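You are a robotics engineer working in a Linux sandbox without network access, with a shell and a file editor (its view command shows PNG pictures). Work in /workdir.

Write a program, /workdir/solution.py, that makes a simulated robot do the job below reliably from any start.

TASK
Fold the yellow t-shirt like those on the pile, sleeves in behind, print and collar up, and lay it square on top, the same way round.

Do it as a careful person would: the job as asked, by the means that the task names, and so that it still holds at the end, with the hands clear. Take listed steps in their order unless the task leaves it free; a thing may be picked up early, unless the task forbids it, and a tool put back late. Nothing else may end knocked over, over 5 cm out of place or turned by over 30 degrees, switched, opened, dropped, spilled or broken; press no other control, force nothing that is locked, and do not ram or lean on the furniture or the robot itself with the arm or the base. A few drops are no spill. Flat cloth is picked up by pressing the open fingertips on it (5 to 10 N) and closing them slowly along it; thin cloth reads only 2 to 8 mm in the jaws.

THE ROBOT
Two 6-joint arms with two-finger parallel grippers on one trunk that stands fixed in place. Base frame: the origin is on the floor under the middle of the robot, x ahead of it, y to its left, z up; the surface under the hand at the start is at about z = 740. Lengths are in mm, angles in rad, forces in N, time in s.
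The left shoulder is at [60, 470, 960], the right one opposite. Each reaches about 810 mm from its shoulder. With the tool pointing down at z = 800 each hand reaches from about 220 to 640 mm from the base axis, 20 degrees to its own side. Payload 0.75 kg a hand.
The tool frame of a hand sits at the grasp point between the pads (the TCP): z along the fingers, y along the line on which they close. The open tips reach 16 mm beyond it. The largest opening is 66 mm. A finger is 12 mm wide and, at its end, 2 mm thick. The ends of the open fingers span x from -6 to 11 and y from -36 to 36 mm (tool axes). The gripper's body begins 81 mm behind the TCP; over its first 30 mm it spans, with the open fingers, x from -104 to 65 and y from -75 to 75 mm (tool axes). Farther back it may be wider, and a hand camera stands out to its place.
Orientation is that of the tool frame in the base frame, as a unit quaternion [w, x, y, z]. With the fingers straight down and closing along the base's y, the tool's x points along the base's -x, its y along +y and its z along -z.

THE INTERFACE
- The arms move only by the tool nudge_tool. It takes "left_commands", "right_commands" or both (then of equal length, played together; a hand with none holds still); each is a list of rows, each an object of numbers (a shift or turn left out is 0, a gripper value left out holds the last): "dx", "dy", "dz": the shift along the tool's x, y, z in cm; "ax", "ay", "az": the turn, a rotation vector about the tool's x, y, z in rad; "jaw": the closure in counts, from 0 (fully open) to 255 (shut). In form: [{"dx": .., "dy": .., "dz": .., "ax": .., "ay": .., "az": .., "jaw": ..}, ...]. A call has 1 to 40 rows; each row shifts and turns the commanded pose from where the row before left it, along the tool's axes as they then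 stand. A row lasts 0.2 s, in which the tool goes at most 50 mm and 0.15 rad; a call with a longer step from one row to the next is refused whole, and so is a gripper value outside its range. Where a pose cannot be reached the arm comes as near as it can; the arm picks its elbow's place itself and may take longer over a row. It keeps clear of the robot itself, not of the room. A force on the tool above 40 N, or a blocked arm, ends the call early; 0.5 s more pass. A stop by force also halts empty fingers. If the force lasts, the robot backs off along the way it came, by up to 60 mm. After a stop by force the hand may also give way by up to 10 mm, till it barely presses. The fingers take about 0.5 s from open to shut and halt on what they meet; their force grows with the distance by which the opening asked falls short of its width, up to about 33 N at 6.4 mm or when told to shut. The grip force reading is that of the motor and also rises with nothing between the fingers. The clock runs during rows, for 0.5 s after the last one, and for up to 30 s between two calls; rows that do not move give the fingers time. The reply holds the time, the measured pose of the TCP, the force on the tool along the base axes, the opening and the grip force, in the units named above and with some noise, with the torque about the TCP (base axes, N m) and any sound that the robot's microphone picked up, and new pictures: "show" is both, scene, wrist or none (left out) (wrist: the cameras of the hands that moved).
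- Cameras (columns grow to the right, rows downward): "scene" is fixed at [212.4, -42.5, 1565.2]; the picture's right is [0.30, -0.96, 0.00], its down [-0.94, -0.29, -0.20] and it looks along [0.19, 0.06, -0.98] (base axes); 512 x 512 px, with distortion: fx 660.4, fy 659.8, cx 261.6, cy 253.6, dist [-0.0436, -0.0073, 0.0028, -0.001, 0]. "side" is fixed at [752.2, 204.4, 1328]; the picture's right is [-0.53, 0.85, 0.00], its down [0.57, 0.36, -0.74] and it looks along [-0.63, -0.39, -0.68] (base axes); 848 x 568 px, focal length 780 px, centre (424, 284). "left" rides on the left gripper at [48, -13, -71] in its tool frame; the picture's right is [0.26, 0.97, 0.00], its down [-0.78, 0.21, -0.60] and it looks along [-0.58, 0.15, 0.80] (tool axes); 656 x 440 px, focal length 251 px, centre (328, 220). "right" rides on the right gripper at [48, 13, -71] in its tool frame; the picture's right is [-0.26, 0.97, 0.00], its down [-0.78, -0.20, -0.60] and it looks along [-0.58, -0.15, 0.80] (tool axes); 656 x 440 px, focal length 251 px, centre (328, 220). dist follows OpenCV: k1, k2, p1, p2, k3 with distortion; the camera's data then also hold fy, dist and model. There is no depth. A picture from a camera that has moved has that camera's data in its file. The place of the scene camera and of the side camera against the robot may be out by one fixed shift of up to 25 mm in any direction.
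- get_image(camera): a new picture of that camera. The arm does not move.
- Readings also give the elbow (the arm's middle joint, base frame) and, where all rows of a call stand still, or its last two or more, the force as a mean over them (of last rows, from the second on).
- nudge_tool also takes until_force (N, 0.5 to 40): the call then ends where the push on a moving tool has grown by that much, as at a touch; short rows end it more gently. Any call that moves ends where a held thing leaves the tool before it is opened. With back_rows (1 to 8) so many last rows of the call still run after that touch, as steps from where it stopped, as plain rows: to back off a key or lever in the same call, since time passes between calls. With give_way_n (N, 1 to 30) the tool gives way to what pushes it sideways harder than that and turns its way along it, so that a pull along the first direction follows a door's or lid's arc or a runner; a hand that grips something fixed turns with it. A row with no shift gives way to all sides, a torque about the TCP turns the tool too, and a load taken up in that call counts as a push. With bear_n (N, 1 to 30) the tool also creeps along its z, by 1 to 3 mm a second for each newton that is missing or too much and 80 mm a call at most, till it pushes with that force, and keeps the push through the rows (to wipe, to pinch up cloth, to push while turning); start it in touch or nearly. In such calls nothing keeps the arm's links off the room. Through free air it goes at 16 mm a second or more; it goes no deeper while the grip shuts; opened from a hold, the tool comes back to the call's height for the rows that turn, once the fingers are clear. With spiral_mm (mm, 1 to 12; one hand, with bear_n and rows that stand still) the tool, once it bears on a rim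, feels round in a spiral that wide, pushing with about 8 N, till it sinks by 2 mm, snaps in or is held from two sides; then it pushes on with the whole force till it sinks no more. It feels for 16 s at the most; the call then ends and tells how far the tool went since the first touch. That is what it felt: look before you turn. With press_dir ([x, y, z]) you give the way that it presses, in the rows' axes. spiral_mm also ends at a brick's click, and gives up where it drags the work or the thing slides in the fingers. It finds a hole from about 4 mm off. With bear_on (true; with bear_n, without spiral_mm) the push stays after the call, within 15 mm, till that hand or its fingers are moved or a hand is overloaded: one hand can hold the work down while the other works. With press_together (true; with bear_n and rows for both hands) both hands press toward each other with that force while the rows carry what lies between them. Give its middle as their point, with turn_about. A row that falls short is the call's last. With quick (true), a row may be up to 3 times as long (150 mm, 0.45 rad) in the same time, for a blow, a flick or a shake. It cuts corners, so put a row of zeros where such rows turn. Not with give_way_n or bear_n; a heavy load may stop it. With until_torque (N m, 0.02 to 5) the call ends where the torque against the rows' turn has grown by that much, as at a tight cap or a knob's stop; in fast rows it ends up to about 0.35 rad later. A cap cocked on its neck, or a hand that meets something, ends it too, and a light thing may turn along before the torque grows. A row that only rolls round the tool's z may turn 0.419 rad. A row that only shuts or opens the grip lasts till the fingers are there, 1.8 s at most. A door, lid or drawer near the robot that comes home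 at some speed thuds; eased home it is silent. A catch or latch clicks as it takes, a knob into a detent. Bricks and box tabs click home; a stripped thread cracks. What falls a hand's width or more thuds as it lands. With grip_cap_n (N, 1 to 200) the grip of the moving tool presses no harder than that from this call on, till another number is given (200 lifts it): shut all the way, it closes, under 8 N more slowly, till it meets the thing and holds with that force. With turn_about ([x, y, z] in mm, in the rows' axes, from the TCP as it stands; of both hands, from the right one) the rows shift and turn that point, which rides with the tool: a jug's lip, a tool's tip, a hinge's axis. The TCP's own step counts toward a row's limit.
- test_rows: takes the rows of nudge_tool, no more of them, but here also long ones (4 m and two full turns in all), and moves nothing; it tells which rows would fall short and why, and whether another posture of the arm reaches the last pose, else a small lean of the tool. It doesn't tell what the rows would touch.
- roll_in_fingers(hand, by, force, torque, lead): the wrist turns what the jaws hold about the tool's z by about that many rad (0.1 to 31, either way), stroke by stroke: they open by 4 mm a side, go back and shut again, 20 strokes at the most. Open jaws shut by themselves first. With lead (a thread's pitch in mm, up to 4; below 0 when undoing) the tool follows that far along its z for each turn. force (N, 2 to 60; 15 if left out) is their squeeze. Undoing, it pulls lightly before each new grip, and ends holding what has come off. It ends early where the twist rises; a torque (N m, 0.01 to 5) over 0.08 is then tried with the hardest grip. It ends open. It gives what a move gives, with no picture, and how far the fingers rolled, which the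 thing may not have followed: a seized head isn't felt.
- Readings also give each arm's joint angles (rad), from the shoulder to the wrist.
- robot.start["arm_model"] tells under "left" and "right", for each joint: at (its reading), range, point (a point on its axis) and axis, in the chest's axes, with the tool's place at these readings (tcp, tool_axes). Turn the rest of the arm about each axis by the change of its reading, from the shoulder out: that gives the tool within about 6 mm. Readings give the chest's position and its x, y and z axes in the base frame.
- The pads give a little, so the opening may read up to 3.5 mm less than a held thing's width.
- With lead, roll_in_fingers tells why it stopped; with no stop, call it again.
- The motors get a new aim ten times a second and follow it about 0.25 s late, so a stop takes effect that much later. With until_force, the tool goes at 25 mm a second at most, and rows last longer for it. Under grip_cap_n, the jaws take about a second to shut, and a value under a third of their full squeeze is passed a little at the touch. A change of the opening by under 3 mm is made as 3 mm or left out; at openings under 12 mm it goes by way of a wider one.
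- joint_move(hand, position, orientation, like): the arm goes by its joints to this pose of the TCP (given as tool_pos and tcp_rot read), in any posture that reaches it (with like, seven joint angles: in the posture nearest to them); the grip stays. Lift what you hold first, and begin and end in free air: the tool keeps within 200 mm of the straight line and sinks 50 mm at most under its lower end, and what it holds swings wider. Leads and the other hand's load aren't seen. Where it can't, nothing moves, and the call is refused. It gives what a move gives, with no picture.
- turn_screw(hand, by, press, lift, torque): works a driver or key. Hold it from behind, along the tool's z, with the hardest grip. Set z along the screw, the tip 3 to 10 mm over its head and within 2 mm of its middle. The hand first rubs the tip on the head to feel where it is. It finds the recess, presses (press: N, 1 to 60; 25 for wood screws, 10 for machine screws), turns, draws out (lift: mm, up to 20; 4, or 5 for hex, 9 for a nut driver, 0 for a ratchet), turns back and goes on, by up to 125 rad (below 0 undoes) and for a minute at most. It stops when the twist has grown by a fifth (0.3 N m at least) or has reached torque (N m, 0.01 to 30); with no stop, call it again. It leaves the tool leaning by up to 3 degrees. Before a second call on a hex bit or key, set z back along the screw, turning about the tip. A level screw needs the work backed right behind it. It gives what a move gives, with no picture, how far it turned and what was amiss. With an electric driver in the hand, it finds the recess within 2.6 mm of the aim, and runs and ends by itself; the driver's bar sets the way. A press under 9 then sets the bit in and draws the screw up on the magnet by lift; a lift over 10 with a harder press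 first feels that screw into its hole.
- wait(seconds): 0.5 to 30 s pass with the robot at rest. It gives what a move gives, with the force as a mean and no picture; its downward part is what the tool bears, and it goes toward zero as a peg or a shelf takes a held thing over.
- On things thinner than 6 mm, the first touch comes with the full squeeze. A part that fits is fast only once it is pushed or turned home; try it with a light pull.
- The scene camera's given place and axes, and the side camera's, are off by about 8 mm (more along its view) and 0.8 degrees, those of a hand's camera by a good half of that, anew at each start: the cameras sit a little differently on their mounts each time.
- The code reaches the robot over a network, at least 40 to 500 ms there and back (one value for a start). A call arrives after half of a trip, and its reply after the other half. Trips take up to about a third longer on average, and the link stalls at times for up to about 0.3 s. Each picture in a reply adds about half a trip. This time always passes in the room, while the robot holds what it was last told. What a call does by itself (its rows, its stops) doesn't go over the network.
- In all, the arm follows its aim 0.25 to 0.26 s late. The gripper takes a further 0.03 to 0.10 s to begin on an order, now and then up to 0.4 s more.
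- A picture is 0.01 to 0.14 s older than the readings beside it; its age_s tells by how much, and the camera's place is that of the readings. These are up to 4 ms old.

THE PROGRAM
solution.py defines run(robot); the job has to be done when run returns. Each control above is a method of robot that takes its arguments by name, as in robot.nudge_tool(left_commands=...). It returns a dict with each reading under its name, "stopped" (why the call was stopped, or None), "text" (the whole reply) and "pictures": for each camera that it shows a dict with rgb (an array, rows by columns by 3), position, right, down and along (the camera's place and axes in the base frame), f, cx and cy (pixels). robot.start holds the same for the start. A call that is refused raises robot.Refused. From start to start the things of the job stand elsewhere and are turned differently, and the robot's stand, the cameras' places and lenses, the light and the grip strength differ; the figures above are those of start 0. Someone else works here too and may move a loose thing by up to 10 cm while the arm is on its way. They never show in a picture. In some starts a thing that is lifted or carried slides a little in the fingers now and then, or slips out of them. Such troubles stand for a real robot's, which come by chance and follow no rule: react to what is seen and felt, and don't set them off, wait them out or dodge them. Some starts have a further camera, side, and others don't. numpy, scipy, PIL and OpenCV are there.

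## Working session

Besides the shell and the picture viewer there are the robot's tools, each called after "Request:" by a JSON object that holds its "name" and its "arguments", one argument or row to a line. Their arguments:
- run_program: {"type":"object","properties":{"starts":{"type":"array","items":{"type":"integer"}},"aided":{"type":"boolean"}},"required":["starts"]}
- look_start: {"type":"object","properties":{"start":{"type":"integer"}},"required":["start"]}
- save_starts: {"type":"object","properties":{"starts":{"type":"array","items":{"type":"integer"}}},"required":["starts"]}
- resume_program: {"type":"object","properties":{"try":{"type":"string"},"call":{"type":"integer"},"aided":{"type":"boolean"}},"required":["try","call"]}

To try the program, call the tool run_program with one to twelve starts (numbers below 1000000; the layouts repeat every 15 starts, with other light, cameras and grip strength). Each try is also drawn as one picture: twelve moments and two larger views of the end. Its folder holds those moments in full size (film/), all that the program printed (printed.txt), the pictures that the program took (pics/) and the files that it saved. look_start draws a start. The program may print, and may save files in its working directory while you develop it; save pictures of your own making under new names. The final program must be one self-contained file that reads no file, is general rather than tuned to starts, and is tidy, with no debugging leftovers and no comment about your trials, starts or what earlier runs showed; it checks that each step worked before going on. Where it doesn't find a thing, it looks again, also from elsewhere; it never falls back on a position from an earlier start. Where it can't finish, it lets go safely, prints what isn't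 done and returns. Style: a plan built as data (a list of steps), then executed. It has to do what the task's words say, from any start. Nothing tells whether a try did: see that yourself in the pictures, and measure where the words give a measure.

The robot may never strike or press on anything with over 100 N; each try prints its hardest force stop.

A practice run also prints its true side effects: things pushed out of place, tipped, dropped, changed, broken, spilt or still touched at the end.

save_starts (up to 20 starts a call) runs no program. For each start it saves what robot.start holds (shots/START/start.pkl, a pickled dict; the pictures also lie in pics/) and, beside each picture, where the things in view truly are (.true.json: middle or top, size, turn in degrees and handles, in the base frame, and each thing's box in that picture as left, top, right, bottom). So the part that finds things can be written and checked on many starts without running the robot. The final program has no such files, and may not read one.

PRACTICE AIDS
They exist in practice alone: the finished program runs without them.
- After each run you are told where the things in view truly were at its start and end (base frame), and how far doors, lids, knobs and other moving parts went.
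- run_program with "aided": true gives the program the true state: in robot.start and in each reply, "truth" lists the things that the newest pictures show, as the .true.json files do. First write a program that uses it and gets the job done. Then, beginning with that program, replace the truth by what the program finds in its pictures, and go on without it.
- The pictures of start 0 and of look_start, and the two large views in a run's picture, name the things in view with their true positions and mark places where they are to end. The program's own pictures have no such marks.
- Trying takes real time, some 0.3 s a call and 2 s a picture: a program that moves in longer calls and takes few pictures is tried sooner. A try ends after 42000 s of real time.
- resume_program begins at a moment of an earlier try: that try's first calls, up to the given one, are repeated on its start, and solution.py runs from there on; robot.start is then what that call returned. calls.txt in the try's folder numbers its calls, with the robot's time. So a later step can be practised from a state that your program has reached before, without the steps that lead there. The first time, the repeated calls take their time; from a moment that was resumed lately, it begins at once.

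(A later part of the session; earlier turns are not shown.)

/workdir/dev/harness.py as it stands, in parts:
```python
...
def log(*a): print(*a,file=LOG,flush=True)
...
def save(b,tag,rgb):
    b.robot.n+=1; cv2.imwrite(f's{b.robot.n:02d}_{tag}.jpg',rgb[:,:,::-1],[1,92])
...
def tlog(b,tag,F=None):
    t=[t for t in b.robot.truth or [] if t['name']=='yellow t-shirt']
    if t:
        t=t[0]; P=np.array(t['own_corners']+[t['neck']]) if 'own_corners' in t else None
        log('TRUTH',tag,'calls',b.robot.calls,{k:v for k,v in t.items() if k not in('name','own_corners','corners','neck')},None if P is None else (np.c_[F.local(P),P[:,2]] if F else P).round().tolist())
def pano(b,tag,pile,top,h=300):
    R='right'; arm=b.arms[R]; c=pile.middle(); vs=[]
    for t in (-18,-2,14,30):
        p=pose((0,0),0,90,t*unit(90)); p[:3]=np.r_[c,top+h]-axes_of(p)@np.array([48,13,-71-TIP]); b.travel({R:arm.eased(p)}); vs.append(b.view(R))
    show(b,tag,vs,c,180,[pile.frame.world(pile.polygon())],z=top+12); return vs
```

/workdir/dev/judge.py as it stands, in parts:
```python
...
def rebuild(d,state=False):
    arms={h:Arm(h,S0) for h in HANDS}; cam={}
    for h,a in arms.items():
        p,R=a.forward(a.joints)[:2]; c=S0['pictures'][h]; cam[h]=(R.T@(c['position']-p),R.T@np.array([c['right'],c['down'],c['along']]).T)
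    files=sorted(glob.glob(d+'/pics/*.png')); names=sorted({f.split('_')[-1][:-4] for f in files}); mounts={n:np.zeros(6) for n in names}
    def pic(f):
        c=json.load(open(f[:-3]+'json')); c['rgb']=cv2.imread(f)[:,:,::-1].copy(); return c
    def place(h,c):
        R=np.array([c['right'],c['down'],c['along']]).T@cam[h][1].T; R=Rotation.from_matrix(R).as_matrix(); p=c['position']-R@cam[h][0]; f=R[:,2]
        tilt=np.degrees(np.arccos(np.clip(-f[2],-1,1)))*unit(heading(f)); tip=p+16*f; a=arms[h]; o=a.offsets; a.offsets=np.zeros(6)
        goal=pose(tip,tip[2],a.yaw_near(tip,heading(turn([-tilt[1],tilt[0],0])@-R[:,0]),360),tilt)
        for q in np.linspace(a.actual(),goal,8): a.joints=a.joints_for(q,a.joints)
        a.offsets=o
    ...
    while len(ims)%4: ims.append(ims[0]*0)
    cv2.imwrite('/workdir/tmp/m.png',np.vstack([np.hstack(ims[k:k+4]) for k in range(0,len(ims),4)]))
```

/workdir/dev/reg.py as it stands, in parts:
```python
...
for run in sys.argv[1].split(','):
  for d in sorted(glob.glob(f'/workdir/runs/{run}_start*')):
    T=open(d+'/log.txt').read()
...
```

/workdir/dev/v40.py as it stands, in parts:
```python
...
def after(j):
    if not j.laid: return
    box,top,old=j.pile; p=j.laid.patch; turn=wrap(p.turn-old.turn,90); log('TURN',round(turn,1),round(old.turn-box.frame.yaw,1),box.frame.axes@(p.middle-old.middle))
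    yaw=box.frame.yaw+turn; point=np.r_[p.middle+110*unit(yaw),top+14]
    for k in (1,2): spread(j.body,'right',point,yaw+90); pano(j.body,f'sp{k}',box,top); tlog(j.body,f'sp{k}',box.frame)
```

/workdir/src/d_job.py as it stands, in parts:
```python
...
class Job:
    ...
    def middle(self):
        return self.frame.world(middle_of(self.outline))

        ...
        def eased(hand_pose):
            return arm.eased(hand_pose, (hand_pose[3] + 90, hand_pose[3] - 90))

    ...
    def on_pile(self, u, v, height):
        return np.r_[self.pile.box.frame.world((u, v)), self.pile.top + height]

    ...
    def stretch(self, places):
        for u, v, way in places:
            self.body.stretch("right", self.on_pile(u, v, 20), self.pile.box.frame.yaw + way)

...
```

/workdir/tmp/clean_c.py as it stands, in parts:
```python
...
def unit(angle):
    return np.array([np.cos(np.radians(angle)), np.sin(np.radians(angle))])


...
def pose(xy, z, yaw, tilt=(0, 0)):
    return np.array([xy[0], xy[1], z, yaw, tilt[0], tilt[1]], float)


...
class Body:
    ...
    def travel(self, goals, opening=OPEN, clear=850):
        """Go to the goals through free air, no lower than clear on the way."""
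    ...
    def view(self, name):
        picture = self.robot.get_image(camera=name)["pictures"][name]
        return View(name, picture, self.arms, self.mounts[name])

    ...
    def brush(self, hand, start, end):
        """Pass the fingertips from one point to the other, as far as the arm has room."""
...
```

View /workdir/tmp/o48.png

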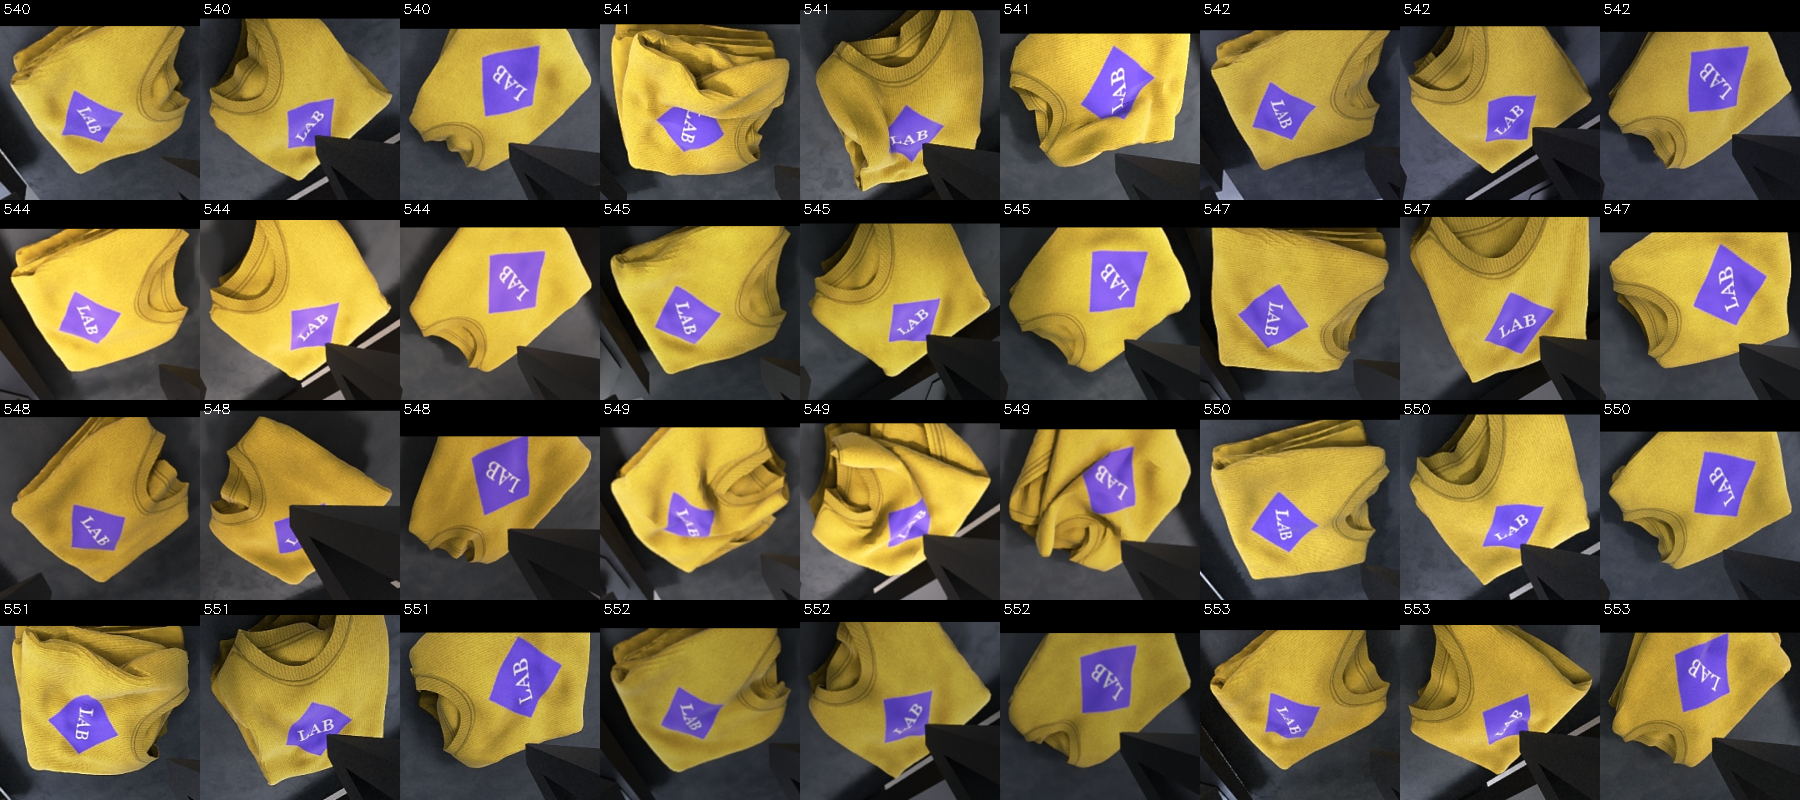

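```bash
cd /workdir && for s in 541 549 551; do echo $s; ls runs/048_start$s/pics | tr '\n' ' ' | sed 's/.png//g; s/[0-9a-z_]*.json //g'; echo; ls runs/048_start$s/film | tr '\n' ' '; echo; done; cat dev/over.py; cat dev/mkl.py; cat dev/mkres.py; cat dev/mks.py
```

```text
541
000_left 000_right 000_scene 000_side 002_left 003_right 004_scene 005_side 007_left 008_right 010_left 011_right 014_left 015_right 016_scene 017_side 019_left 020_right 023_left 024_right 026_left 027_right 030_left 031_right 033_left 034_right 039_right 041_right 044_right 046_right 049_right 052_right 054_right 057_left 058_right 059_scene 060_side 062_left 063_right 065_left 066_right 069_right 070_left 071_scene 091_left 092_right 093_scene 094_side 096_left 097_right 099_left 100_right 103_left 104_right 105_scene 120_left 121_right 122_scene 123_side 125_left 126_right 128_left 129_right 132_right 133_left 134_scene 146_left 147_right 148_scene 149_side 151_left 152_right 154_left 155_right 157_left 158_right 160_scene 181_left 183_right 184_scene 185_side 187_left 188_right 190_left 191_right 193_left 194_right 195_scene 211_left 212_right 213_scene 214_side 216_left 217_right 219_left 220_right 222_right 223_left 224_scene 239_left 240_right 241_scene 242_side 244_left 245_right 247_left 248_right 250_left 251_right 252_scene 270_left 271_right 272_scene 273_side 275_left 276_right 278_left 279_right 282_right 284_right 287_right 289_right 291_right 293_right 296_right 299_right 300_scene 318_right 331_right 333_right 335_right 337_right 339_right 342_right 344_right 382_right 384_right 386_right 389_right 391_right 393_right 395_right 
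00_0s.png 01_30s.png 02_58s.png 03_88s.png 04_120s.png 05_158s.png 06_191s.png 07_242s.png 08_313s.png 09_397s.png 10_448s.png 11_522s.png 
549
000_left 000_right 000_scene 000_side 002_left 003_right 004_scene 005_side 007_left 008_right 011_left 012_right 015_left 016_right 017_scene 018_side 020_left 021_right 024_left 025_right 028_left 029_right 031_left 032_right 035_left 036_right 040_right 043_right 045_right 048_right 050_right 053_right 055_right 058_left 059_right 060_scene 061_side 063_left 064_right 067_left 068_right 071_right 072_left 073_scene 092_left 093_right 094_scene 095_side 097_left 098_right 100_left 101_right 104_left 105_right 106_scene 121_left 122_right 123_scene 124_side 126_left 127_right 129_left 130_right 133_right 134_left 135_scene 147_left 148_right 149_scene 150_side 152_left 153_right 155_left 156_right 159_left 160_right 161_scene 179_left 180_right 181_scene 182_side 184_left 185_right 187_left 188_right 191_right 192_left 193_scene 209_left 210_right 211_scene 212_side 214_left 215_right 217_left 218_right 220_left 221_right 222_scene 238_left 239_right 240_scene 241_side 243_left 244_right 246_left 247_right 250_right 253_right 255_right 257_right 259_right 262_right 264_right 267_right 268_scene 283_right 296_right 298_right 300_right 302_right 304_right 306_right 309_right 347_right 349_right 352_right 354_right 356_right 358_right 360_right 375_right 377_right 379_right 381_right 384_right 386_right 388_right 403_right 405_right 407_right 409_right 411_right 413_right 416_right 
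00_0s.png 01_34s.png 02_81s.png 03_113s.png 04_160s.png 05_210s.png 06_249s.png 07_314s.png 08_423s.png 09_530s.png 10_622s.png 11_699s.png 
551
000_left 000_right 000_scene 000_side 002_left 003_right 004_scene 005_side 007_left 008_right 010_left 011_right 014_left 015_right 016_scene 017_side 019_left 020_right 023_left 024_right 026_left 027_right 030_left 031_right 033_left 034_right 038_right 040_right 043_right 045_right 048_right 051_right 053_right 056_left 057_right 058_scene 059_side 061_left 062_right 064_left 065_right 068_right 069_left 070_scene 089_left 090_right 091_scene 092_side 094_left 095_right 097_left 098_right 101_left 102_right 103_scene 118_left 119_right 120_scene 121_side 123_left 124_right 126_left 127_right 130_right 131_left 132_scene 145_left 146_right 147_scene 148_side 150_left 151_right 153_left 154_right 156_left 157_right 158_scene 173_left 174_right 175_scene 176_side 178_left 179_right 181_left 182_right 184_right 185_left 186_scene 200_left 201_right 202_scene 203_side 205_left 206_right 208_left 209_right 211_left 212_right 213_scene 230_left 231_right 232_scene 233_side 235_left 236_right 238_left 239_right 242_right 245_right 247_right 249_right 251_right 254_right 256_right 259_right 260_scene 277_right 290_right 292_right 294_right 296_right 298_right 301_right 303_right 342_right 344_right 346_right 348_right 350_right 352_right 355_right 
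00_0s.png 01_19s.png 02_64s.png 03_79s.png 04_98s.png 05_125s.png 06_164s.png 07_203s.png 08_245s.png 09_291s.png 10_404s.png 11_458s.png 
# ======== overlay: logs and pictures round the real job
_attempt=attempt; TAGS=dict(zip([s.what for s in PLAN],'cal pile turned foldA slid foldB back half pile2 end mid neat'.split())); V={}
def attempt(job,step):
    tag=TAGS[step.what]; job.tag=tag; b=job.body; log('STEP',tag)
    ok=None; job.creased=tag=='neat' and job.print_shown()<WHOLE
    try: ok=_attempt(job,step)
    finally:
        if tag in('end','mid') and ok or tag=='neat' and (not ok or job.creased):
            pile,top=job.pile.box,job.pile.top; views=pano(b,tag,pile,top); dump(b,tag,job.pviews,box=(pile.frame.origin,pile.frame.yaw,*pile[1:]),top=top); tlog(b,tag,pile.frame); ptruth(b)
        if tag=='neat':
                pile,top=job.pile.box,job.pile.top
                if 'after' in globals(): after(job)
                b.travel({'right':b.arms['right'].eased(pose(pile.middle()+(30,235),top+60,-90,12*unit(-90)))},clear=900); save(b,'low',b.view('right').rgb[::-1,::-1])
    log('CHECK',tag,ok,job.frame and (job.middle().round(1),round(job.frame.yaw,1)),job.box and np.array(job.box[1:]))
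    if tag in('end','mid','neat'): log('SHOWN',tag,round(job.print_shown(),2))
    if tag.startswith('pile'): log('pile',job.pile.box.middle(),round(job.pile.box.frame.yaw,1),np.array(job.pile.box[1:]),job.pile.top,job.pile.patch); ptruth(b)
    elif tag not in('cal','end','mid','neat'):
        show(b,tag,job.views,job.middle(),330 if not job.box else 260,[job.frame.world(job.outline)],m=job.map); tlog(b,tag,job.frame)
        if not ok or tag=='half': dump(b,tag+('' if ok else '_bad'),job.views,frame=(job.frame.origin,job.frame.yaw))
    return ok
def ptruth(b): log('PILETRUTH',[(t['centre'],t.get('yaw')) for t in b.robot.truth or [] if t['name'].startswith('folded')])
def wrapm(cls,name,before=None,after=None):
    f=getattr(cls,name)
    def g(self,*a,**k):
        if before: before(self,*a,**k)
        r=f(self,*a,**k)
        if after: after(self,r,*a,**k)
        return r
    setattr(cls,name,g)
wrapm(Job,'mapped',lambda j,views:setattr(j,'views',views))
wrapm(Job,'aimed',None,lambda j,r,g,*a:log(j.tag,'local',r.edge-g.edge,round(r.inward-g.inward,1)))
wrapm(Map,'differs',None,lambda m,r,v:r and (log('DIFFERS',len(v)),print('differs',len(v))))
wrapm(Map,'fit',None,lambda m,r,*a:m.step>1 and log('  fit',round(r[1],2)))
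wrapm(Map,'box',None,lambda m,r,*a:log('  box',r and np.array(r[1:])))
wrapm(Map,'print_patch',None,lambda m,r:log('  patch',r))
wrapm(Job,'lying_out',None,lambda j,r,f,s:log('  out',s,{h:f.local(p) for h,p in r.items()}))
JOB=[]
def _letgo(b,sw):
    j=JOB[0]
    if j.tag=='end': tlog(b,'F2',j.pile.box.frame)
wrapm(Body,'let_go',_letgo)
_pile_in=pile_in
def pile_in(views,near):
    JOB[0].pviews=views; r=_pile_in(views,near); log('  pile_in',r and (r.box.middle(),round(r.box.frame.yaw,1),r.top)); return r
wrapm(Job,'__init__',None,lambda j,r,robot:JOB.append(j))
_run=run
def run(robot):
    k=layout(robot); V.update(VARIANTS.get(k,VARIANTS.get(17-k,{}))); log(k,V); setup(V); _run(Spy(robot))
_follow=Body.follow
def follow(b,ways,*a,**k):
    s=V.get('slip')
    if s and s[0]==JOB[0].tag and 'bear_n' not in k and s[1] in ways:
        del V['slip']; _follow(b,{h:w[:s[2]] for h,w in ways.items()},*a,**k); b.hold([s[1]],[25,25,25,0,0,0]); log('INJECTED'); raise Stopped('injected')
    _follow(b,ways,*a,**k)
Body.follow=follow
wrapm(Map,'filled',None,lambda m,r,*a:log('  filled',round(r,2)))
"""mkl.py 'run_start ...' exp.py 'settings' -> solution.py that goes on after the second look at the pile"""
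import base64,zlib
exec(open('/workdir/dev/judge.py').read().split("if __name__=='__main__':\n    from")[0])
ST=[]
for name in sys.argv[1].split():
    d='/workdir/runs/'+name.replace('_','_start'); f=d+'/state.pkl'
    if not os.path.exists(f):
        views,before,arms,mounts,call=rebuild(d,True)
        patch=Map(before[:3],(400,-400),330,800).print_patch(); old=pile_in(before,patch.middle)
        m=Map(views,(508,9),410); m.known&=m.xy[...,1]>old.box.middle()[1]+145; m.cloth&=m.known
        box=m.box(PACKET,m.search(PACKET.polygon(),1+np.arange(-32,33,4))); flat=lambda b:(b.frame.origin,b.frame.yaw,*b[1:])
        pickle.dump(dict(name=name,arms={h:dict(a.__dict__) for h,a in arms.items()},mounts=mounts,call=call,packet=flat(box),pile=flat(old.box),top=old.top,patch=tuple(old.patch),look=patch.middle),open(f,'wb'))
    ST.append(pickle.load(open(f,'rb'))); print(name,'call',ST[-1]['call'],np.hstack(ST[-1]['packet']),np.hstack(ST[-1]['pile']))
src=''.join(open('/workdir/'+f).read() for f in ['src/a_geometry.py','src/b_vision.py','src/c_body.py','src/d_job.py','dev/harness.py','dev/over.py',sys.argv[2]])
src+=f'''
import base64,zlib
STS=pickle.loads(zlib.decompress(base64.b64decode({base64.b64encode(zlib.compress(pickle.dumps(ST)))!r})))
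SETTINGS={sys.argv[3] if len(sys.argv)>3 else {}}
def run(robot):
    ST=min(STS,key=lambda s:np.abs(s['arms']['right']['joints']-np.array(robot.start['right_joint angles'])[Arm.JOINTS]).sum())
    V.update(SETTINGS.get(int(ST['name'][4:]),SETTINGS)); setup(V); log(ST['name'],V)
    b=Body.__new__(Body); b.robot=Spy(robot); b.mounts=ST['mounts']; b.arms={{}}
    for h,a in ST['arms'].items(): m=b.arms[h]=Arm.__new__(Arm); m.__dict__.update(a); m.read(robot.start)
    m=b.arms['right']; dx,dy,z,yaw,t=LOOK_HIGH[-1]; xy=np.maximum(np.array(ST['look'])+(dx,-dy),(270,-np.inf))
    m.command=m.joints_for(m.eased(pose(xy,z,m.yaw_near(xy,-yaw,360),t*unit(-yaw))),m.joints); m=b.arms['left']; m.command=m.joints_for(REST['left'],m.joints)
    log([b.aim(h)-b.actual(h) for h in HANDS])
    box=lambda n:Box(Frame(*n[:2]),*n[2:])
    j=Job.__new__(Job); JOB.append(j); j.body=b; j.box=box(ST['packet']); j.frame=j.box.frame; j.outline=j.box.polygon(); j.map=None
    j.pile=Pile(box(ST['pile']),ST['top'],Patch(*ST['patch'])); j.tag='end'; j.pviews=[]; j.laid=None
    j.observe=lambda *a:0
    j.lay_on_pile(); pile,top=j.pile.box,j.pile.top
    pano(b,'end',pile,top); tlog(b,'end',pile.frame)
    if 'after' in globals(): after(j)
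'''
open('/workdir/solution.py','w').write(src)
"""mkres.py run start exp.py 'settings' -> solution.py that goes on at the lay step"""
import sys,re,pickle,base64,zlib
run,s,exp=sys.argv[1:4]; d=f'/workdir/runs/{run}_start{s}'
x=pickle.load(open(d+'/end.pkl','rb')); L=open(d+'/log.txt').read().split('\n'); k=max(i for i,l in enumerate(L) if l=='STEP pile2')
nums=lambda s:list(map(float,re.findall(r'-?\d+\.?\d*',s.replace('float64','').replace('pile2',''))))
n=lambda t:nums([l for l in L[k:] if l.startswith(t)][0])
st=dict(arms=x['arms'],mounts=x['mounts'],look=n('  patch')[:2],packet=n('CHECK pile2'),pile=n('pile '))
c=[int(l.split()[0][1:]) for l in L[k:] if l.startswith('#')][0]; print('resume at',c-5,st['packet'],st['pile'])
src=''.join(open('/workdir/'+f).read() for f in ['src/a_geometry.py','src/b_vision.py','src/c_body.py','src/d_job.py','dev/harness.py','dev/over.py',exp])
src+=f'''
import base64,zlib
ST=pickle.loads(zlib.decompress(base64.b64decode({base64.b64encode(zlib.compress(pickle.dumps(st)))!r})))
def run(robot):
    V.update({sys.argv[4] if len(sys.argv)>4 else {}}); setup(V); log(V)
    b=Body.__new__(Body); b.robot=Spy(robot); b.mounts=ST['mounts']; b.arms={{}}
    for h,a in ST['arms'].items(): m=b.arms[h]=Arm.__new__(Arm); m.__dict__.update(a); m.read(robot.start)
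    m=b.arms['right']; dx,dy,z,yaw,t=LOOK_HIGH[-1]; xy=np.maximum(np.array(ST['look'])+(dx,-dy),(270,-np.inf))
    m.command=m.joints_for(m.eased(pose(xy,z,m.yaw_near(xy,-yaw,360),t*unit(-yaw))),m.joints); m=b.arms['left']; m.command=m.joints_for(REST['left'],m.joints)
    log([b.aim(h)-b.actual(h) for h in HANDS])
    box=lambda n:Box(Frame.placing((n[3]/2,0),n[:2],n[2]),*n[3:6])
    j=Job.__new__(Job); JOB.append(j); j.body=b; j.box=box(ST['packet']); j.frame=j.box.frame; j.outline=j.box.polygon(); j.map=None
    p=ST['pile']; j.pile=Pile(box(p),p[6],Patch(np.array(p[7:9]),p[9])); j.tag='end'; j.pviews=[]
    j.observe=lambda *a:0
    j.lay_on_pile(); pile,top=j.pile.box,j.pile.top
    b.travel({{'left':REST['left']}}); pano(b,'end',pile,top); tlog(b,'end',pile.frame)
    if 'after' in globals(): after(j)
'''
open('/workdir/solution.py','w').write(src)
"""mks.py run 'starts' exp.py 'settings' -> solution.py that goes on after the lay step's check"""
import sys,re,pickle,base64,zlib
run,starts,exp=sys.argv[1:4]; ST=[]
for s in starts.split():
    d=f'/workdir/runs/{run}_start{s}'; x=pickle.load(open(d+'/end.pkl','rb')); L=open(d+'/log.txt').read().split('\n'); k=max(i for i,l in enumerate(L) if l=='STEP pile2')
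    nums=lambda s:list(map(float,re.findall(r'-?\d+\.?\d*',s.replace('float64','').replace('pile2',''))))
    ST.append(dict(arms=x['arms'],mounts=x['mounts'],pile=nums([l for l in L[k:] if l.startswith('pile ')][0]))); print(s,'resume at',x['calls'])
src=''.join(open('/workdir/'+f).read() for f in ['src/a_geometry.py','src/b_vision.py','src/c_body.py','src/d_job.py','dev/harness.py','dev/over.py',exp])
src+=f'''
import base64,zlib
STS=pickle.loads(zlib.decompress(base64.b64decode({base64.b64encode(zlib.compress(pickle.dumps(ST)))!r})))
def run(robot):
    V.update({sys.argv[4] if len(sys.argv)>4 else {}}); log(V)
    ST=min(STS,key=lambda s:np.abs(s['arms']['right']['joints']-np.array(robot.start['right_joint angles'])[Arm.JOINTS]).sum())
    b=Body.__new__(Body); b.robot=Spy(robot); b.mounts=ST['mounts']; b.arms={{}}
    for h,a in ST['arms'].items(): m=b.arms[h]=Arm.__new__(Arm); m.__dict__.update(a); m.read(robot.start)
    box=lambda n:Box(Frame.placing((n[3]/2,0),n[:2],n[2]),*n[3:6])
    j=Job.__new__(Job); JOB.append(j); j.body=b; j.map=None
    p=ST['pile']; j.pile=Pile(box(p),p[6],Patch(np.array(p[7:9]),p[9])); j.tag='neat'; j.pviews=[]
    go(j)
'''
open('/workdir/solution.py','w').write(src)
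```

View /workdir/runs/048_start551/film.png

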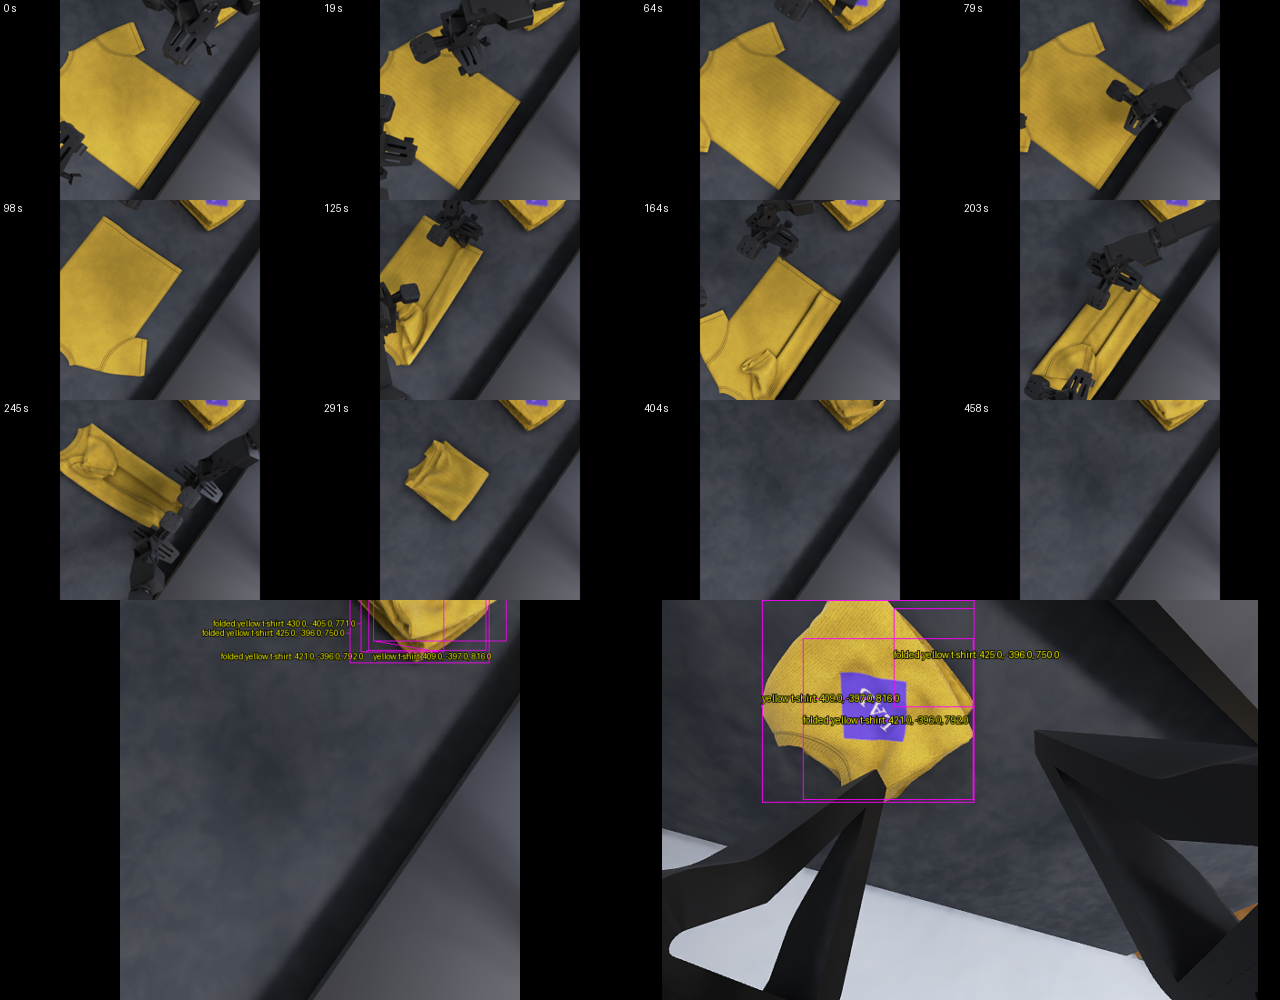

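```bash
cd /workdir && cat > dev/stages.py <<'EOF'
"""stages.py run [starts]: packet (side/scene cam), grip view, hanging view, after lay, at end"""
import sys,glob,cv2,numpy as np
run=sys.argv[1]; S=sys.argv[2:] or [d.split('start')[-1] for d in sorted(glob.glob(f'/workdir/runs/{run}_start*'))]
W=230
def crop(f,near=None):
    im=cv2.imread(f); b,g,r=cv2.split(im.astype(int)); m=((r-b>.35*r)&(r>60)&(g>.58*r)).astype(np.uint8)
    n,lab,st,ce=cv2.connectedComponentsWithStats(m); k=1+st[1:,4].argmax(); x,y,w,h=st[k,:4]; s=max(w,h)//2+12
    p=np.pad(im,((400,400),(400,400),(0,0))); c=p[400+y+h//2-s:400+y+h//2+s,400+x+w//2-s:400+x+w//2+s]
    c=cv2.resize(c,(W,W),interpolation=cv2.INTER_AREA); cv2.putText(c,f.split('start')[1][:3]+' '+f.split('/')[-1][:-4],(3,13),0,.45,(255,255,255),1); return c
rows=[]
for s in S:
    d=f'/workdir/runs/{run}_start{s}'; fs=sorted(glob.glob(d+'/pics/*.png')); n=lambda f:f.split('_')[-1][:-4]
    j=max(i for i,f in enumerate(fs) if n(f)=='scene'); after=fs[j+1:]; k=len(after)%7
    sc=[f for f in fs[:j] if n(f)=='scene']
    rows.append(np.hstack([crop(f) for f in [sc[-2],sc[-1],fs[j-1],after[0],after[k+3],after[k+5],after[-4],after[-2]]]))
cv2.imwrite('/workdir/tmp/m.png',np.vstack(rows))
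EOF
python3 dev/stages.py 048 541 549 551 548 540 544
```

```text
(no output)
```

View /workdir/tmp/m.png

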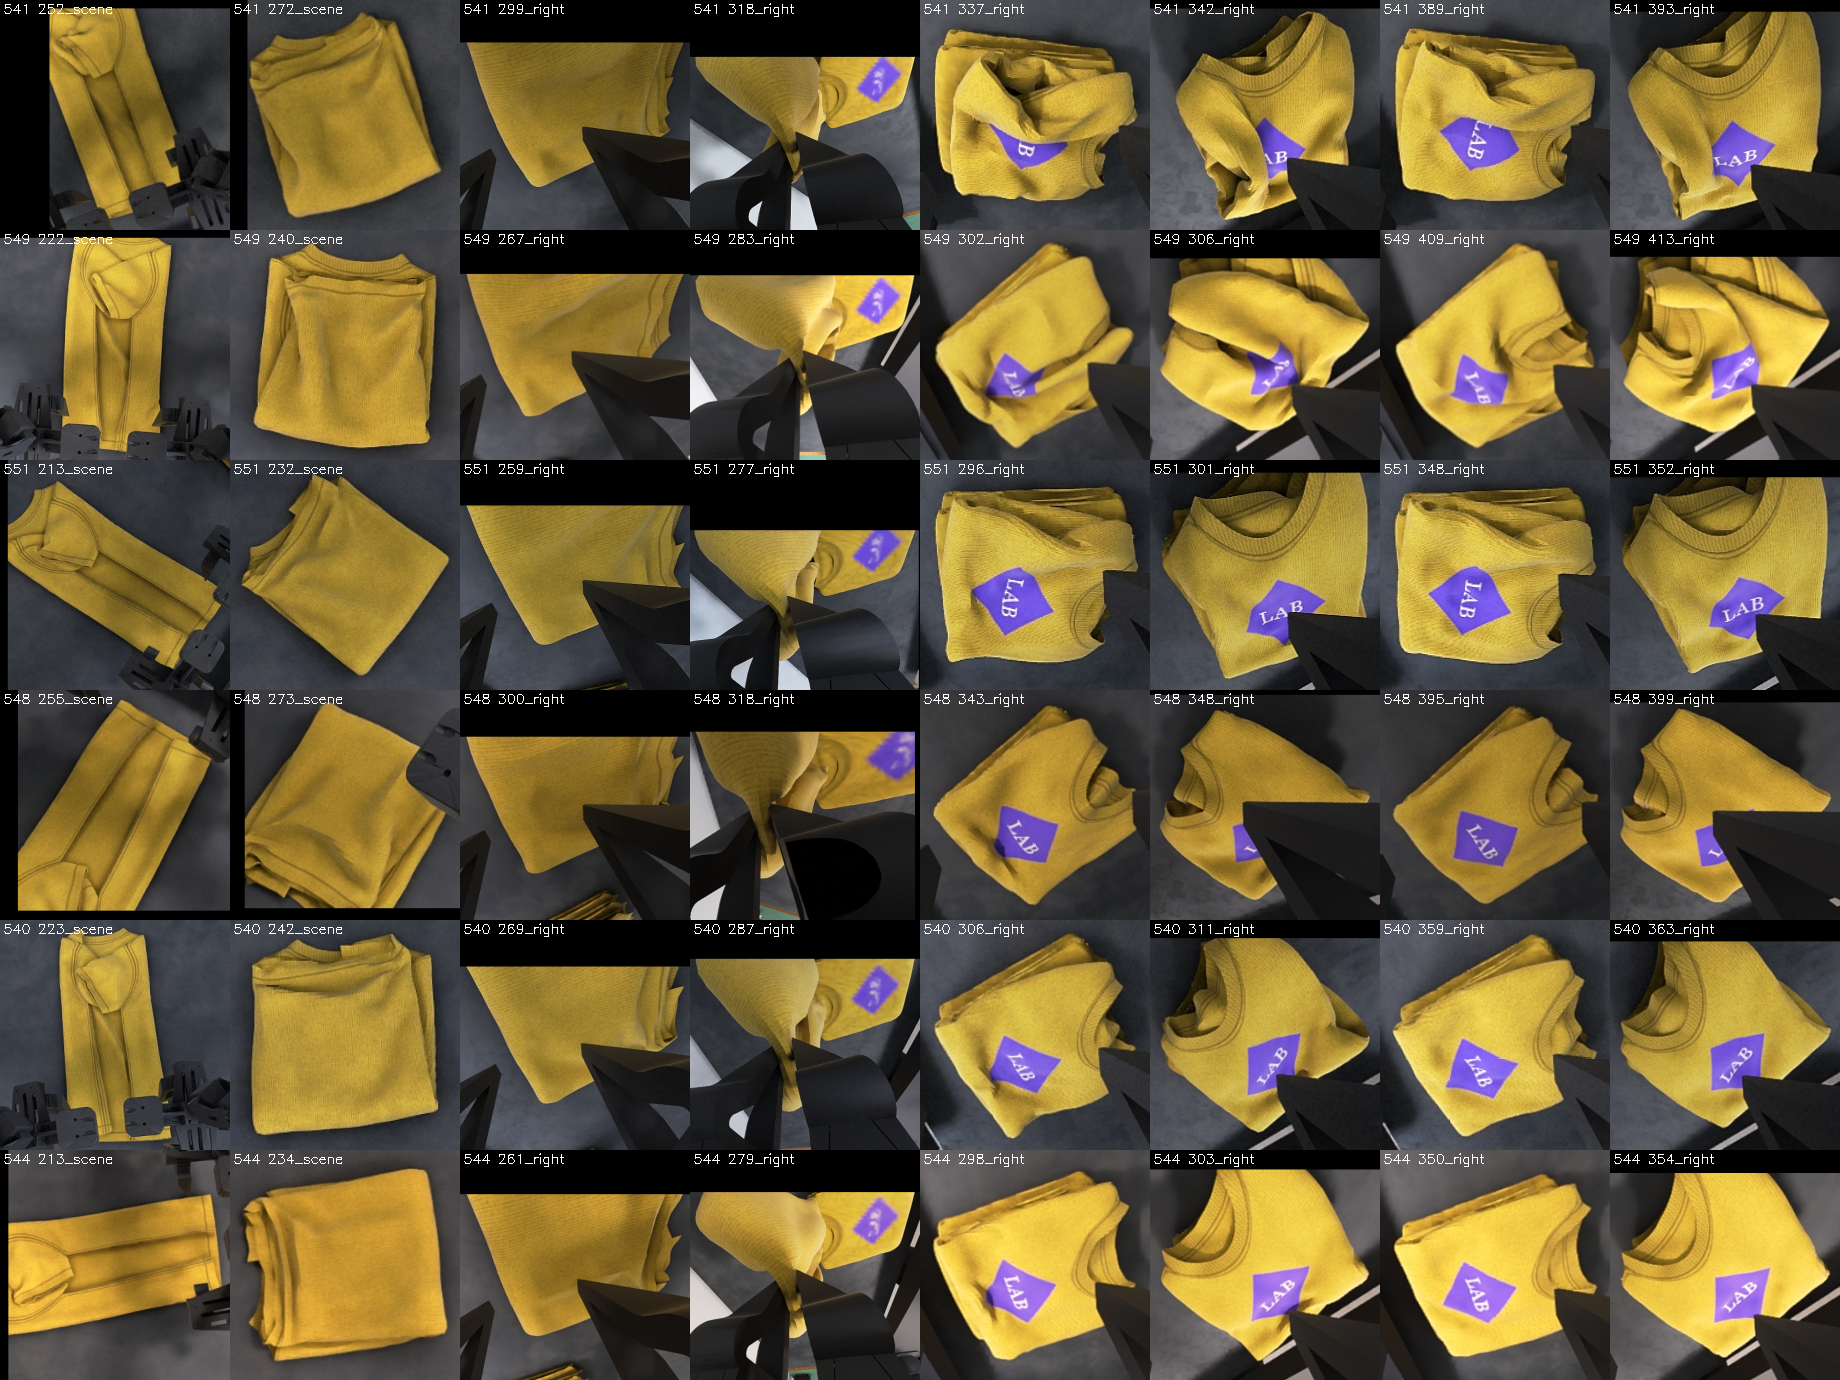

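```bash
cd /workdir && ls; ls tmp | head -80; for f in dev/x1.py dev/x2.py dev/x3.py dev/x4.py dev/x5.py dev/k1.py dev/k2.py; do echo "== $f"; head -c 1500 $f; done; nproc; cat dev/r.sh
```

```text
dev
mk.sh
pics
runs
shots
solution.py
src
src_v1
src_v2
src_v3
src_v4
start0
tmp
U.npy
all_left.png
all_right.png
all_scene.png
all_side.png
c2.py
clean_a.py
clean_b.py
clean_c.py
f
f1.txt
f2.txt
fake
j48.png
k.py
m.png
m1.png
m2.png
m3.png
m46.png
m47.png
o.png
o48.png
t.py
views.pkl
== dev/x1.py
def setup(v): pass
def eye(j,tag):
    save(j.body,tag,j.body.view('left').rgb[::-1,::-1])
def lay(self):
    body,arm=self.body,self.body.arms['right']; packet=self.box
    self.grab({'right':Grip(packet.frame.world((0,V.get('v',0))),packet.frame.yaw,6,OPEN,10,-90,scoop=V.get('scoop',24))},CLOTH+6.5,at_corner=False)
    start=body.actual('right'); bite,off=packet.frame.local(start); log('bite',bite,off)
    hanging,held=packet.length-bite,Frame(start,packet.frame.yaw); box,top,_=self.pile
    yaw=start[3]+180+wrap(box.frame.yaw-packet.frame.yaw); eased=lambda p:arm.eased(p,(p[3]+90,p[3]-90)); U=unit(box.frame.yaw)
    place=(box.length-packet.length)/2+bite
    P=lambda d,h,t=0,y=0:eased(pose(box.frame.world((place+d,-off)),top+4+h,yaw+y,t*U))
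    lift=[eased(pose(held.world((u,v)),start[2]+height,start[3]+turned,dip*unit(held.yaw+turned))) for u,v,height,turned,dip in lifting_course(top+hanging+29-start[2])]
    body.carry({'right':lift[:4]},step=18); body.carry({'right':lift[4:]},step=20); H=P(hanging+25,hanging+25)
    body.carry({'right':[pose((430,min(H[1],-260)),H[2],(lift[-1][3]+yaw)/2)]},step=18); body.carry({'right':[H]*2},step=18)
    body.travel({'left':body.arms['left'].eased(pose((box.middle()[0]+50,box.middle()[1]+270),900,-90,42*unit(-90)))}); eye(self,'a')
    for t,y in V.get('air',[]): body.carry({'right':[P(hanging+25,hanging+25,t,y)]*2},step=18); eye(self,f'air{t}_{y}')
    B,push,T=V.get('beyond',20),V.get('push',10),V.get('tilt',0)
    slope=[(d,h,T*min== dev/x2.py
def setup(v): pass
def eye(j,tag):
    save(j.body,tag,j.body.view('left').rgb[::-1,::-1])
def lay(self):
    body,arm=self.body,self.body.arms['right']; packet=self.box
    self.grab({'right':Grip(packet.frame.world((0,V.get('v',0))),packet.frame.yaw,6,V.get('op',OPEN),10,-90,scoop=V.get('scoop',V.get('op',OPEN)/2-7))},CLOTH+6.5,at_corner=False)
    start=body.actual('right'); bite,off=packet.frame.local(start); log('bite',bite,off)
    hanging,held=packet.length-bite,Frame(start,packet.frame.yaw); box,top,_=self.pile
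    yaw=start[3]+180+wrap(box.frame.yaw-packet.frame.yaw); eased=lambda p:arm.eased(p,(p[3]+90,p[3]-90)); U=unit(box.frame.yaw)
    place=(box.length-packet.length)/2+bite
    P=lambda d,h,t=0,y=0:eased(pose(box.frame.world((place+d,-off)),top+4+h,yaw+y,t*U))
    lift=[eased(pose(held.world((u,v)),start[2]+height,start[3]+turned,dip*unit(held.yaw+turned))) for u,v,height,turned,dip in lifting_course(top+hanging+29-start[2])]
    body.carry({'right':lift[:4]},step=18); body.carry({'right':lift[4:]},step=20); H=P(hanging+V.get('d',25),hanging+25)
    body.carry({'right':[pose((430,min(H[1],-260)),H[2],(lift[-1][3]+yaw)/2)]},step=18); body.carry({'right':[H]*2},step=18)
    D,tail=V.get('d',25),V['tail']; B=-tail[0]; h=V.get('h',14)
    path=[(hanging+D,hanging+25),(hanging+D,hanging+5),*np.linspace((hanging+D-6,hanging-V.get('dip',18)),(10-B,20),13),(5-B,17)]
    body.carry({'right':[P(*p) for p in path]},piece=4,step=25)
    last=5-B
    for d in tail:
        b== dev/x3.py
def spread(j,uv,way,op,z,force=None):
    b=j.body; arm=b.arms['right']; box,top,_=j.pile; xy=box.frame.world(uv)
    p=arm.eased(pose(xy,top+z,arm.yaw_near(xy,box.frame.yaw+way+90)))
    b.travel({'right':shifted(p,z=60)},op,clear=top+90)
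    b.follow({'right':[shifted(p,z=h) for h in (34,19,6,0,0)]},piece=3,step=14)
    b.hold(['right'],list(np.linspace(op,OPEN,6)[1:])+[OPEN]); b.shift(['right'],z=60)
def go(j):
    b=j.body; box,top,_=j.pile; W=box.frame.world
    for group in V['groups']:
        for g in group:
            if not isinstance(g[1],tuple): spread(j,*g); continue
            a,c,z0,z1,*op=g
            for side in (1,-1):
                b.stroke('right',W((a[0],a[1]*side)),W((c[0],c[1]*side)),top+z0,top+z1,*op)
                if not a[1] and not c[1]: break
        pano(b,'end',box,top); tlog(b,'end',box.frame)
== dev/x4.py
def setup(v): pass
def eye(j,tag):
    if V.get('eye'): save(j.body,'eye'+tag,j.body.view('left').rgb[::-1,::-1])
def lay(self):
    body,arm=self.body,self.body.arms['right']; packet=self.box
    self.grab({'right':Grip(packet.frame.world((0,-7)),packet.frame.yaw,6,OPEN,10,-90,scoop=24)},CLOTH+6.5,at_corner=False)
    start=body.actual('right'); bite,aside=packet.frame.local(start); log('bite',bite,aside)
    hanging,held=packet.length-bite,Frame(start,packet.frame.yaw); box,top,_=self.pile
    yaw=start[3]+180+wrap(box.frame.yaw-packet.frame.yaw); eased=lambda p:arm.eased(p,(p[3]+90,p[3]-90)); U=unit(box.frame.yaw)
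    u,v=np.add(V.get('aim',AIM_OFF),((box.length-packet.length)/2+bite,-aside))
    room=np.linalg.norm(box.frame.world((u,0))-arm.shoulder[:2])-NEAREST; u-=min(room,0); room=max(room,0)
    def P(d,h,t=0):
        for t in np.arange(t,-1,-3):
            p=pose(box.frame.world((u+d,v)),top+4+h,yaw,t*U); w=p[:3]-WRIST*axes_of(p)[:,2]
            if np.linalg.norm(w[:2]-arm.shoulder[:2])>NEAREST and not arm.shortfall(p): return p
        return eased(pose(box.frame.world((u+d,v)),top+4+h,yaw))
    lift=[eased(pose(held.world((a,b)),start[2]+height,start[3]+turned,dip*unit(held.yaw+turned))) for a,b,height,turned,dip in lifting_course(top+hanging+29-start[2])]
    body.carry({'right':lift[:4]},step=18); body.carry({'right':lift[4:]},step=20); H=P(hanging+25,hanging+25)
    body.carry({'right':[pose((430,min(H[1],-260)),H[2],(lift[-1][3]+yaw)/2)]},step=18); body.car== dev/x5.py
def go(j):
    box,top,old=j.pile; b=j.body
    pano(b,'a0',box,top); tlog(b,'a0',box.frame)
    for k,places in enumerate(V['seq'],1):
        j.stretch(places); pano(b,f'a{k}',box,top); tlog(b,f'a{k}',box.frame)
    j.laid=j.survey_pile([old.middle]); print('rise',j.laid.top-top,j.is_neat())
== dev/k1.py
import pickle,numpy as np,sys,cv2
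S={}; exec(open('src/a_geometry.py').read(),S); np.set_printoptions(precision=2,suppress=True,linewidth=200)
im=np.full((4*240,6*260,3),255,np.uint8)
for r,(s,h) in enumerate([(1,'left'),(1,'right'),(2,'left'),(6,'right')]):
    d=pickle.load(open(f'runs/010_start{s}/d.pkl','rb')); a=S['Arm'].__new__(S['Arm']); a.__dict__.update(d['arms'][h]); X=[];Y=[];T=[]
    for e in d['D']:
        if e['tag'] in('bear','after','up','down'): continue
        q=e[h]['q']; tcp,tool,P,A=a.forward(q); J=np.c_[np.cross(A,(tcp-P)/1000),A]; tau=-J@np.r_[e[h]['F'],e[h]['T']]
        X.append(np.degrees(e[h]['c']-q)); Y.append(tau); T.append(e['tag'])
    X,Y,T=map(np.array,(X,Y,T))
    for j in range(6):
        o=np.array([j*260+130,r*240+120]); sx=60; sy=[40,30,30,120,120,200][j]
        cv2.line(im,(o[0]-120,o[1]),(o[0]+120,o[1]),(0,0,0)); cv2.line(im,(o[0],o[1]-110),(o[0],o[1]+110),(0,0,0))
        for k in(-1,1): cv2.line(im,(o[0]+k*sx,o[1]-110),(o[0]+k*sx,o[1]+110),(200,200,200))
        for t,c in dict(start=(0,0,0),move=(0,0,255),hold=(255,0,0),small=(0,160,0),press=(255,0,255)).items():
            for x,y in zip(X[T==t,j],Y[T==t,j]): cv2.circle(im,(int(o[0]+np.clip(x*sx,-125,125)),int(o[1]-np.clip(y*sy,-115,115))),2,c,-1)
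        cv2.putText(im,f'{s}{h} j{j} ytop={110/sy:.1f}',(j*260+5,r*240+14),0,.45,(0,0,0))
cv2.imwrite('tmp/m.png',im)
== dev/k2.py
import pickle,numpy as np,sys,cv2
S={}; exec(open('src/a_geometry.py').read(),S); np.set_printoptions(precision=2,suppress=True,linewidth=200)
im=np.full((4*240,6*260,3),255,np.uint8)
for r,(s,h) in enumerate([(1,'left'),(1,'right'),(2,'left'),(6,'right')]):
    d=pickle.load(open(f'runs/010_start{s}/d.pkl','rb')); D=d['D']
    for j in range(6):
        o=np.array([j*260+130,r*240+120]); sx=40; sy=80
        cv2.line(im,(o[0]-120,o[1]),(o[0]+120,o[1]),(0,0,0)); cv2.line(im,(o[0],o[1]-110),(o[0],o[1]+110),(0,0,0)); cv2.line(im,(o[0]-55,o[1]+110),(o[0]+55,o[1]-110),(200,200,200))
        for k in(-1,1): cv2.line(im,(o[0]-120,o[1]+k*sy),(o[0]+120,o[1]+k*sy),(200,200,200))
        for p,e in zip(D,D[1:]):
            if e['tag'] not in('move','small','hold'): continue
            x=np.degrees(e[h]['c']-p[h]['q'])[j]; y=np.degrees(e[h]['c']-e[h]['q'])[j]; c=dict(move=(0,0,255),hold=(255,0,0),small=(0,160,0))[e['tag']]
            cv2.circle(im,(int(o[0]+np.clip(x*sx,-125,125)),int(o[1]-np.clip(y*sy,-115,115))),2,c,-1)
        cv2.putText(im,f'{s}{h} j{j}',(j*260+5,r*240+14),0,.45,(0,0,0))
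cv2.imwrite('tmp/m.png',im)
2
#!/bin/sh
cd /workdir; python3 dev/mkres.py ${R:-018} ${S:-108} ${X:-dev/x2.py} "dict($1)" >/dev/null; date +%T
```

```bash
cd /workdir && grep -h "TRUTH neat\|TRUTH mid" runs/04[0-2]*/log.txt runs/039*/log.txt 2>/dev/null | grep -o "top_z': [0-9]*" | sort | uniq -c | tr '\n' ';'; echo; tail -3 runs/046_start537/log.txt | cut -c1-600; grep TRUTH runs/046_start537/log.txt runs/047_start492/log.txt| cut -c1-420; grep -h "PILETRUTH" runs/040*/log.txt | tail -2
cat > dev/x6.py <<'EOF'
def go(j):
    box,top,old=j.pile; b=j.body; log('top',top)
    def shot(tag):
        pano(b,tag,box,top); tlog(b,tag,box.frame)
        arm=b.arms['right']; xy=np.maximum(box.middle()+(-50,0),(270,-np.inf))+(0,200)
        b.travel({'right':arm.eased(pose(box.middle()+(30,235),top+60,-90,12*unit(-90)))},clear=900); save(b,tag+'low',b.view('right').rgb[::-1,::-1])
    shot('a0')
    for k,ops in enumerate(V['seq'],1):
        for op,*a in ops:
            if op=='b': b.brush('right',j.on_pile(*a[0]),j.on_pile(*a[1]))
            elif op=='s': j.stretch([a])
            else: globals()[op](j,*a)
        shot(f'a{k}')
    print([int(l.split("top_z': ")[1][:3]) for l in open('log.txt') if "top_z" in l])
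EOF
python3 dev/mku.py '048_start541 048_start551 048_start549' dev/x6.py "dict(seq=[[('b',(110,0,42),(110,115,36))],[('b',(90,0,34),(90,115,28))],[('b',(140,0,30),(140,115,24))]])"
```

```text
      1 top_z': 833;      1 top_z': 834;      3 top_z': 835;      4 top_z': 836;      4 top_z': 837;      5 top_z': 838;     11 top_z': 839;      5 top_z': 840;      1 top_z': 841;      4 top_z': 842;      3 top_z': 843;      4 top_z': 845;      2 top_z': 846;      1 top_z': 848;      1 top_z': 849;      1 top_z': 851;      3 top_z': 852;      1 top_z': 854;
  patch Patch(middle=array([ 334. , -360.8]), area=np.float64(4720.0), turn=np.float64(-0.12202422458575932))
  box [214.2 180.9  13.7]
  pile_in (array([ 353.2, -353.4]), 3.7, 834)
runs/046_start537/log.txt:TRUTH a0 calls 8 {'centre': [343.0, -358.0, 817.0], 'top_z': 847.0, 'lies_open': 0.26} [[188.0, -10.0, 813.0], [158.0, -67.0, 804.0], [134.0, 27.0, 825.0], [121.0, -48.0, 819.0], [217.0, -38.0, 819.0]]
runs/046_start537/log.txt:TRUTH a1 calls 28 {'centre': [343.0, -359.0, 816.0], 'top_z': 842.0, 'lies_open': 0.26} [[189.0, -7.0, 809.0], [157.0, -70.0, 804.0], [132.0, 29.0, 819.0], [119.0, -49.0, 815.0], [215.0, -36.0, 821.0]]
runs/046_start537/log.txt:TRUTH a2 calls 48 {'centre': [342.0, -358.0, 815.0], 'top_z': 840.0, 'lies_open': 0.27} [[190.0, -3.0, 807.0], [152.0, -72.0, 804.0], [133.0, 34.0, 821.0], [119.0, -49.0, 816.0], [213.0, -37.0, 812.0]]
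runs/047_start492/log.txt:TRUTH a0 calls 8 {'centre': [347.0, -356.0, 817.0], 'top_z': 844.0, 'lies_open': 0.26} [[192.0, 32.0, 810.0], [174.0, -52.0, 826.0], [129.0, 15.0, 827.0], [129.0, -47.0, 828.0], [204.0, -8.0, 804.0]]
runs/047_start492/log.txt:TRUTH a1 calls 28 {'centre': [345.0, -358.0, 816.0], 'top_z': 841.0, 'lies_open': 0.26} [[196.0, 36.0, 810.0], [170.0, -57.0, 824.0], [126.0, 17.0, 812.0], [124.0, -51.0, 822.0], [207.0, -8.0, 804.0]]
runs/047_start492/log.txt:TRUTH a2 calls 48 {'centre': [344.0, -362.0, 815.0], 'top_z': 838.0, 'lies_open': 0.27} [[199.0, 35.0, 808.0], [166.0, -67.0, 818.0], [126.0, 14.0, 813.0], [123.0, -55.0, 824.0], [209.0, -15.0, 804.0]]
PILETRUTH [([421.0, -396.0, 792.0], -105.0), ([430.0, -405.0, 771.0], -103.0), ([425.0, -396.0, 750.0], -106.0)]
PILETRUTH [([421.0, -396.0, 792.0], -105.0), ([430.0, -405.0, 771.0], -103.0), ([425.0, -396.0, 750.0], -106.0)]
048_start541 resume at 360
048_start551 resume at 323
048_start549 resume at 377
```

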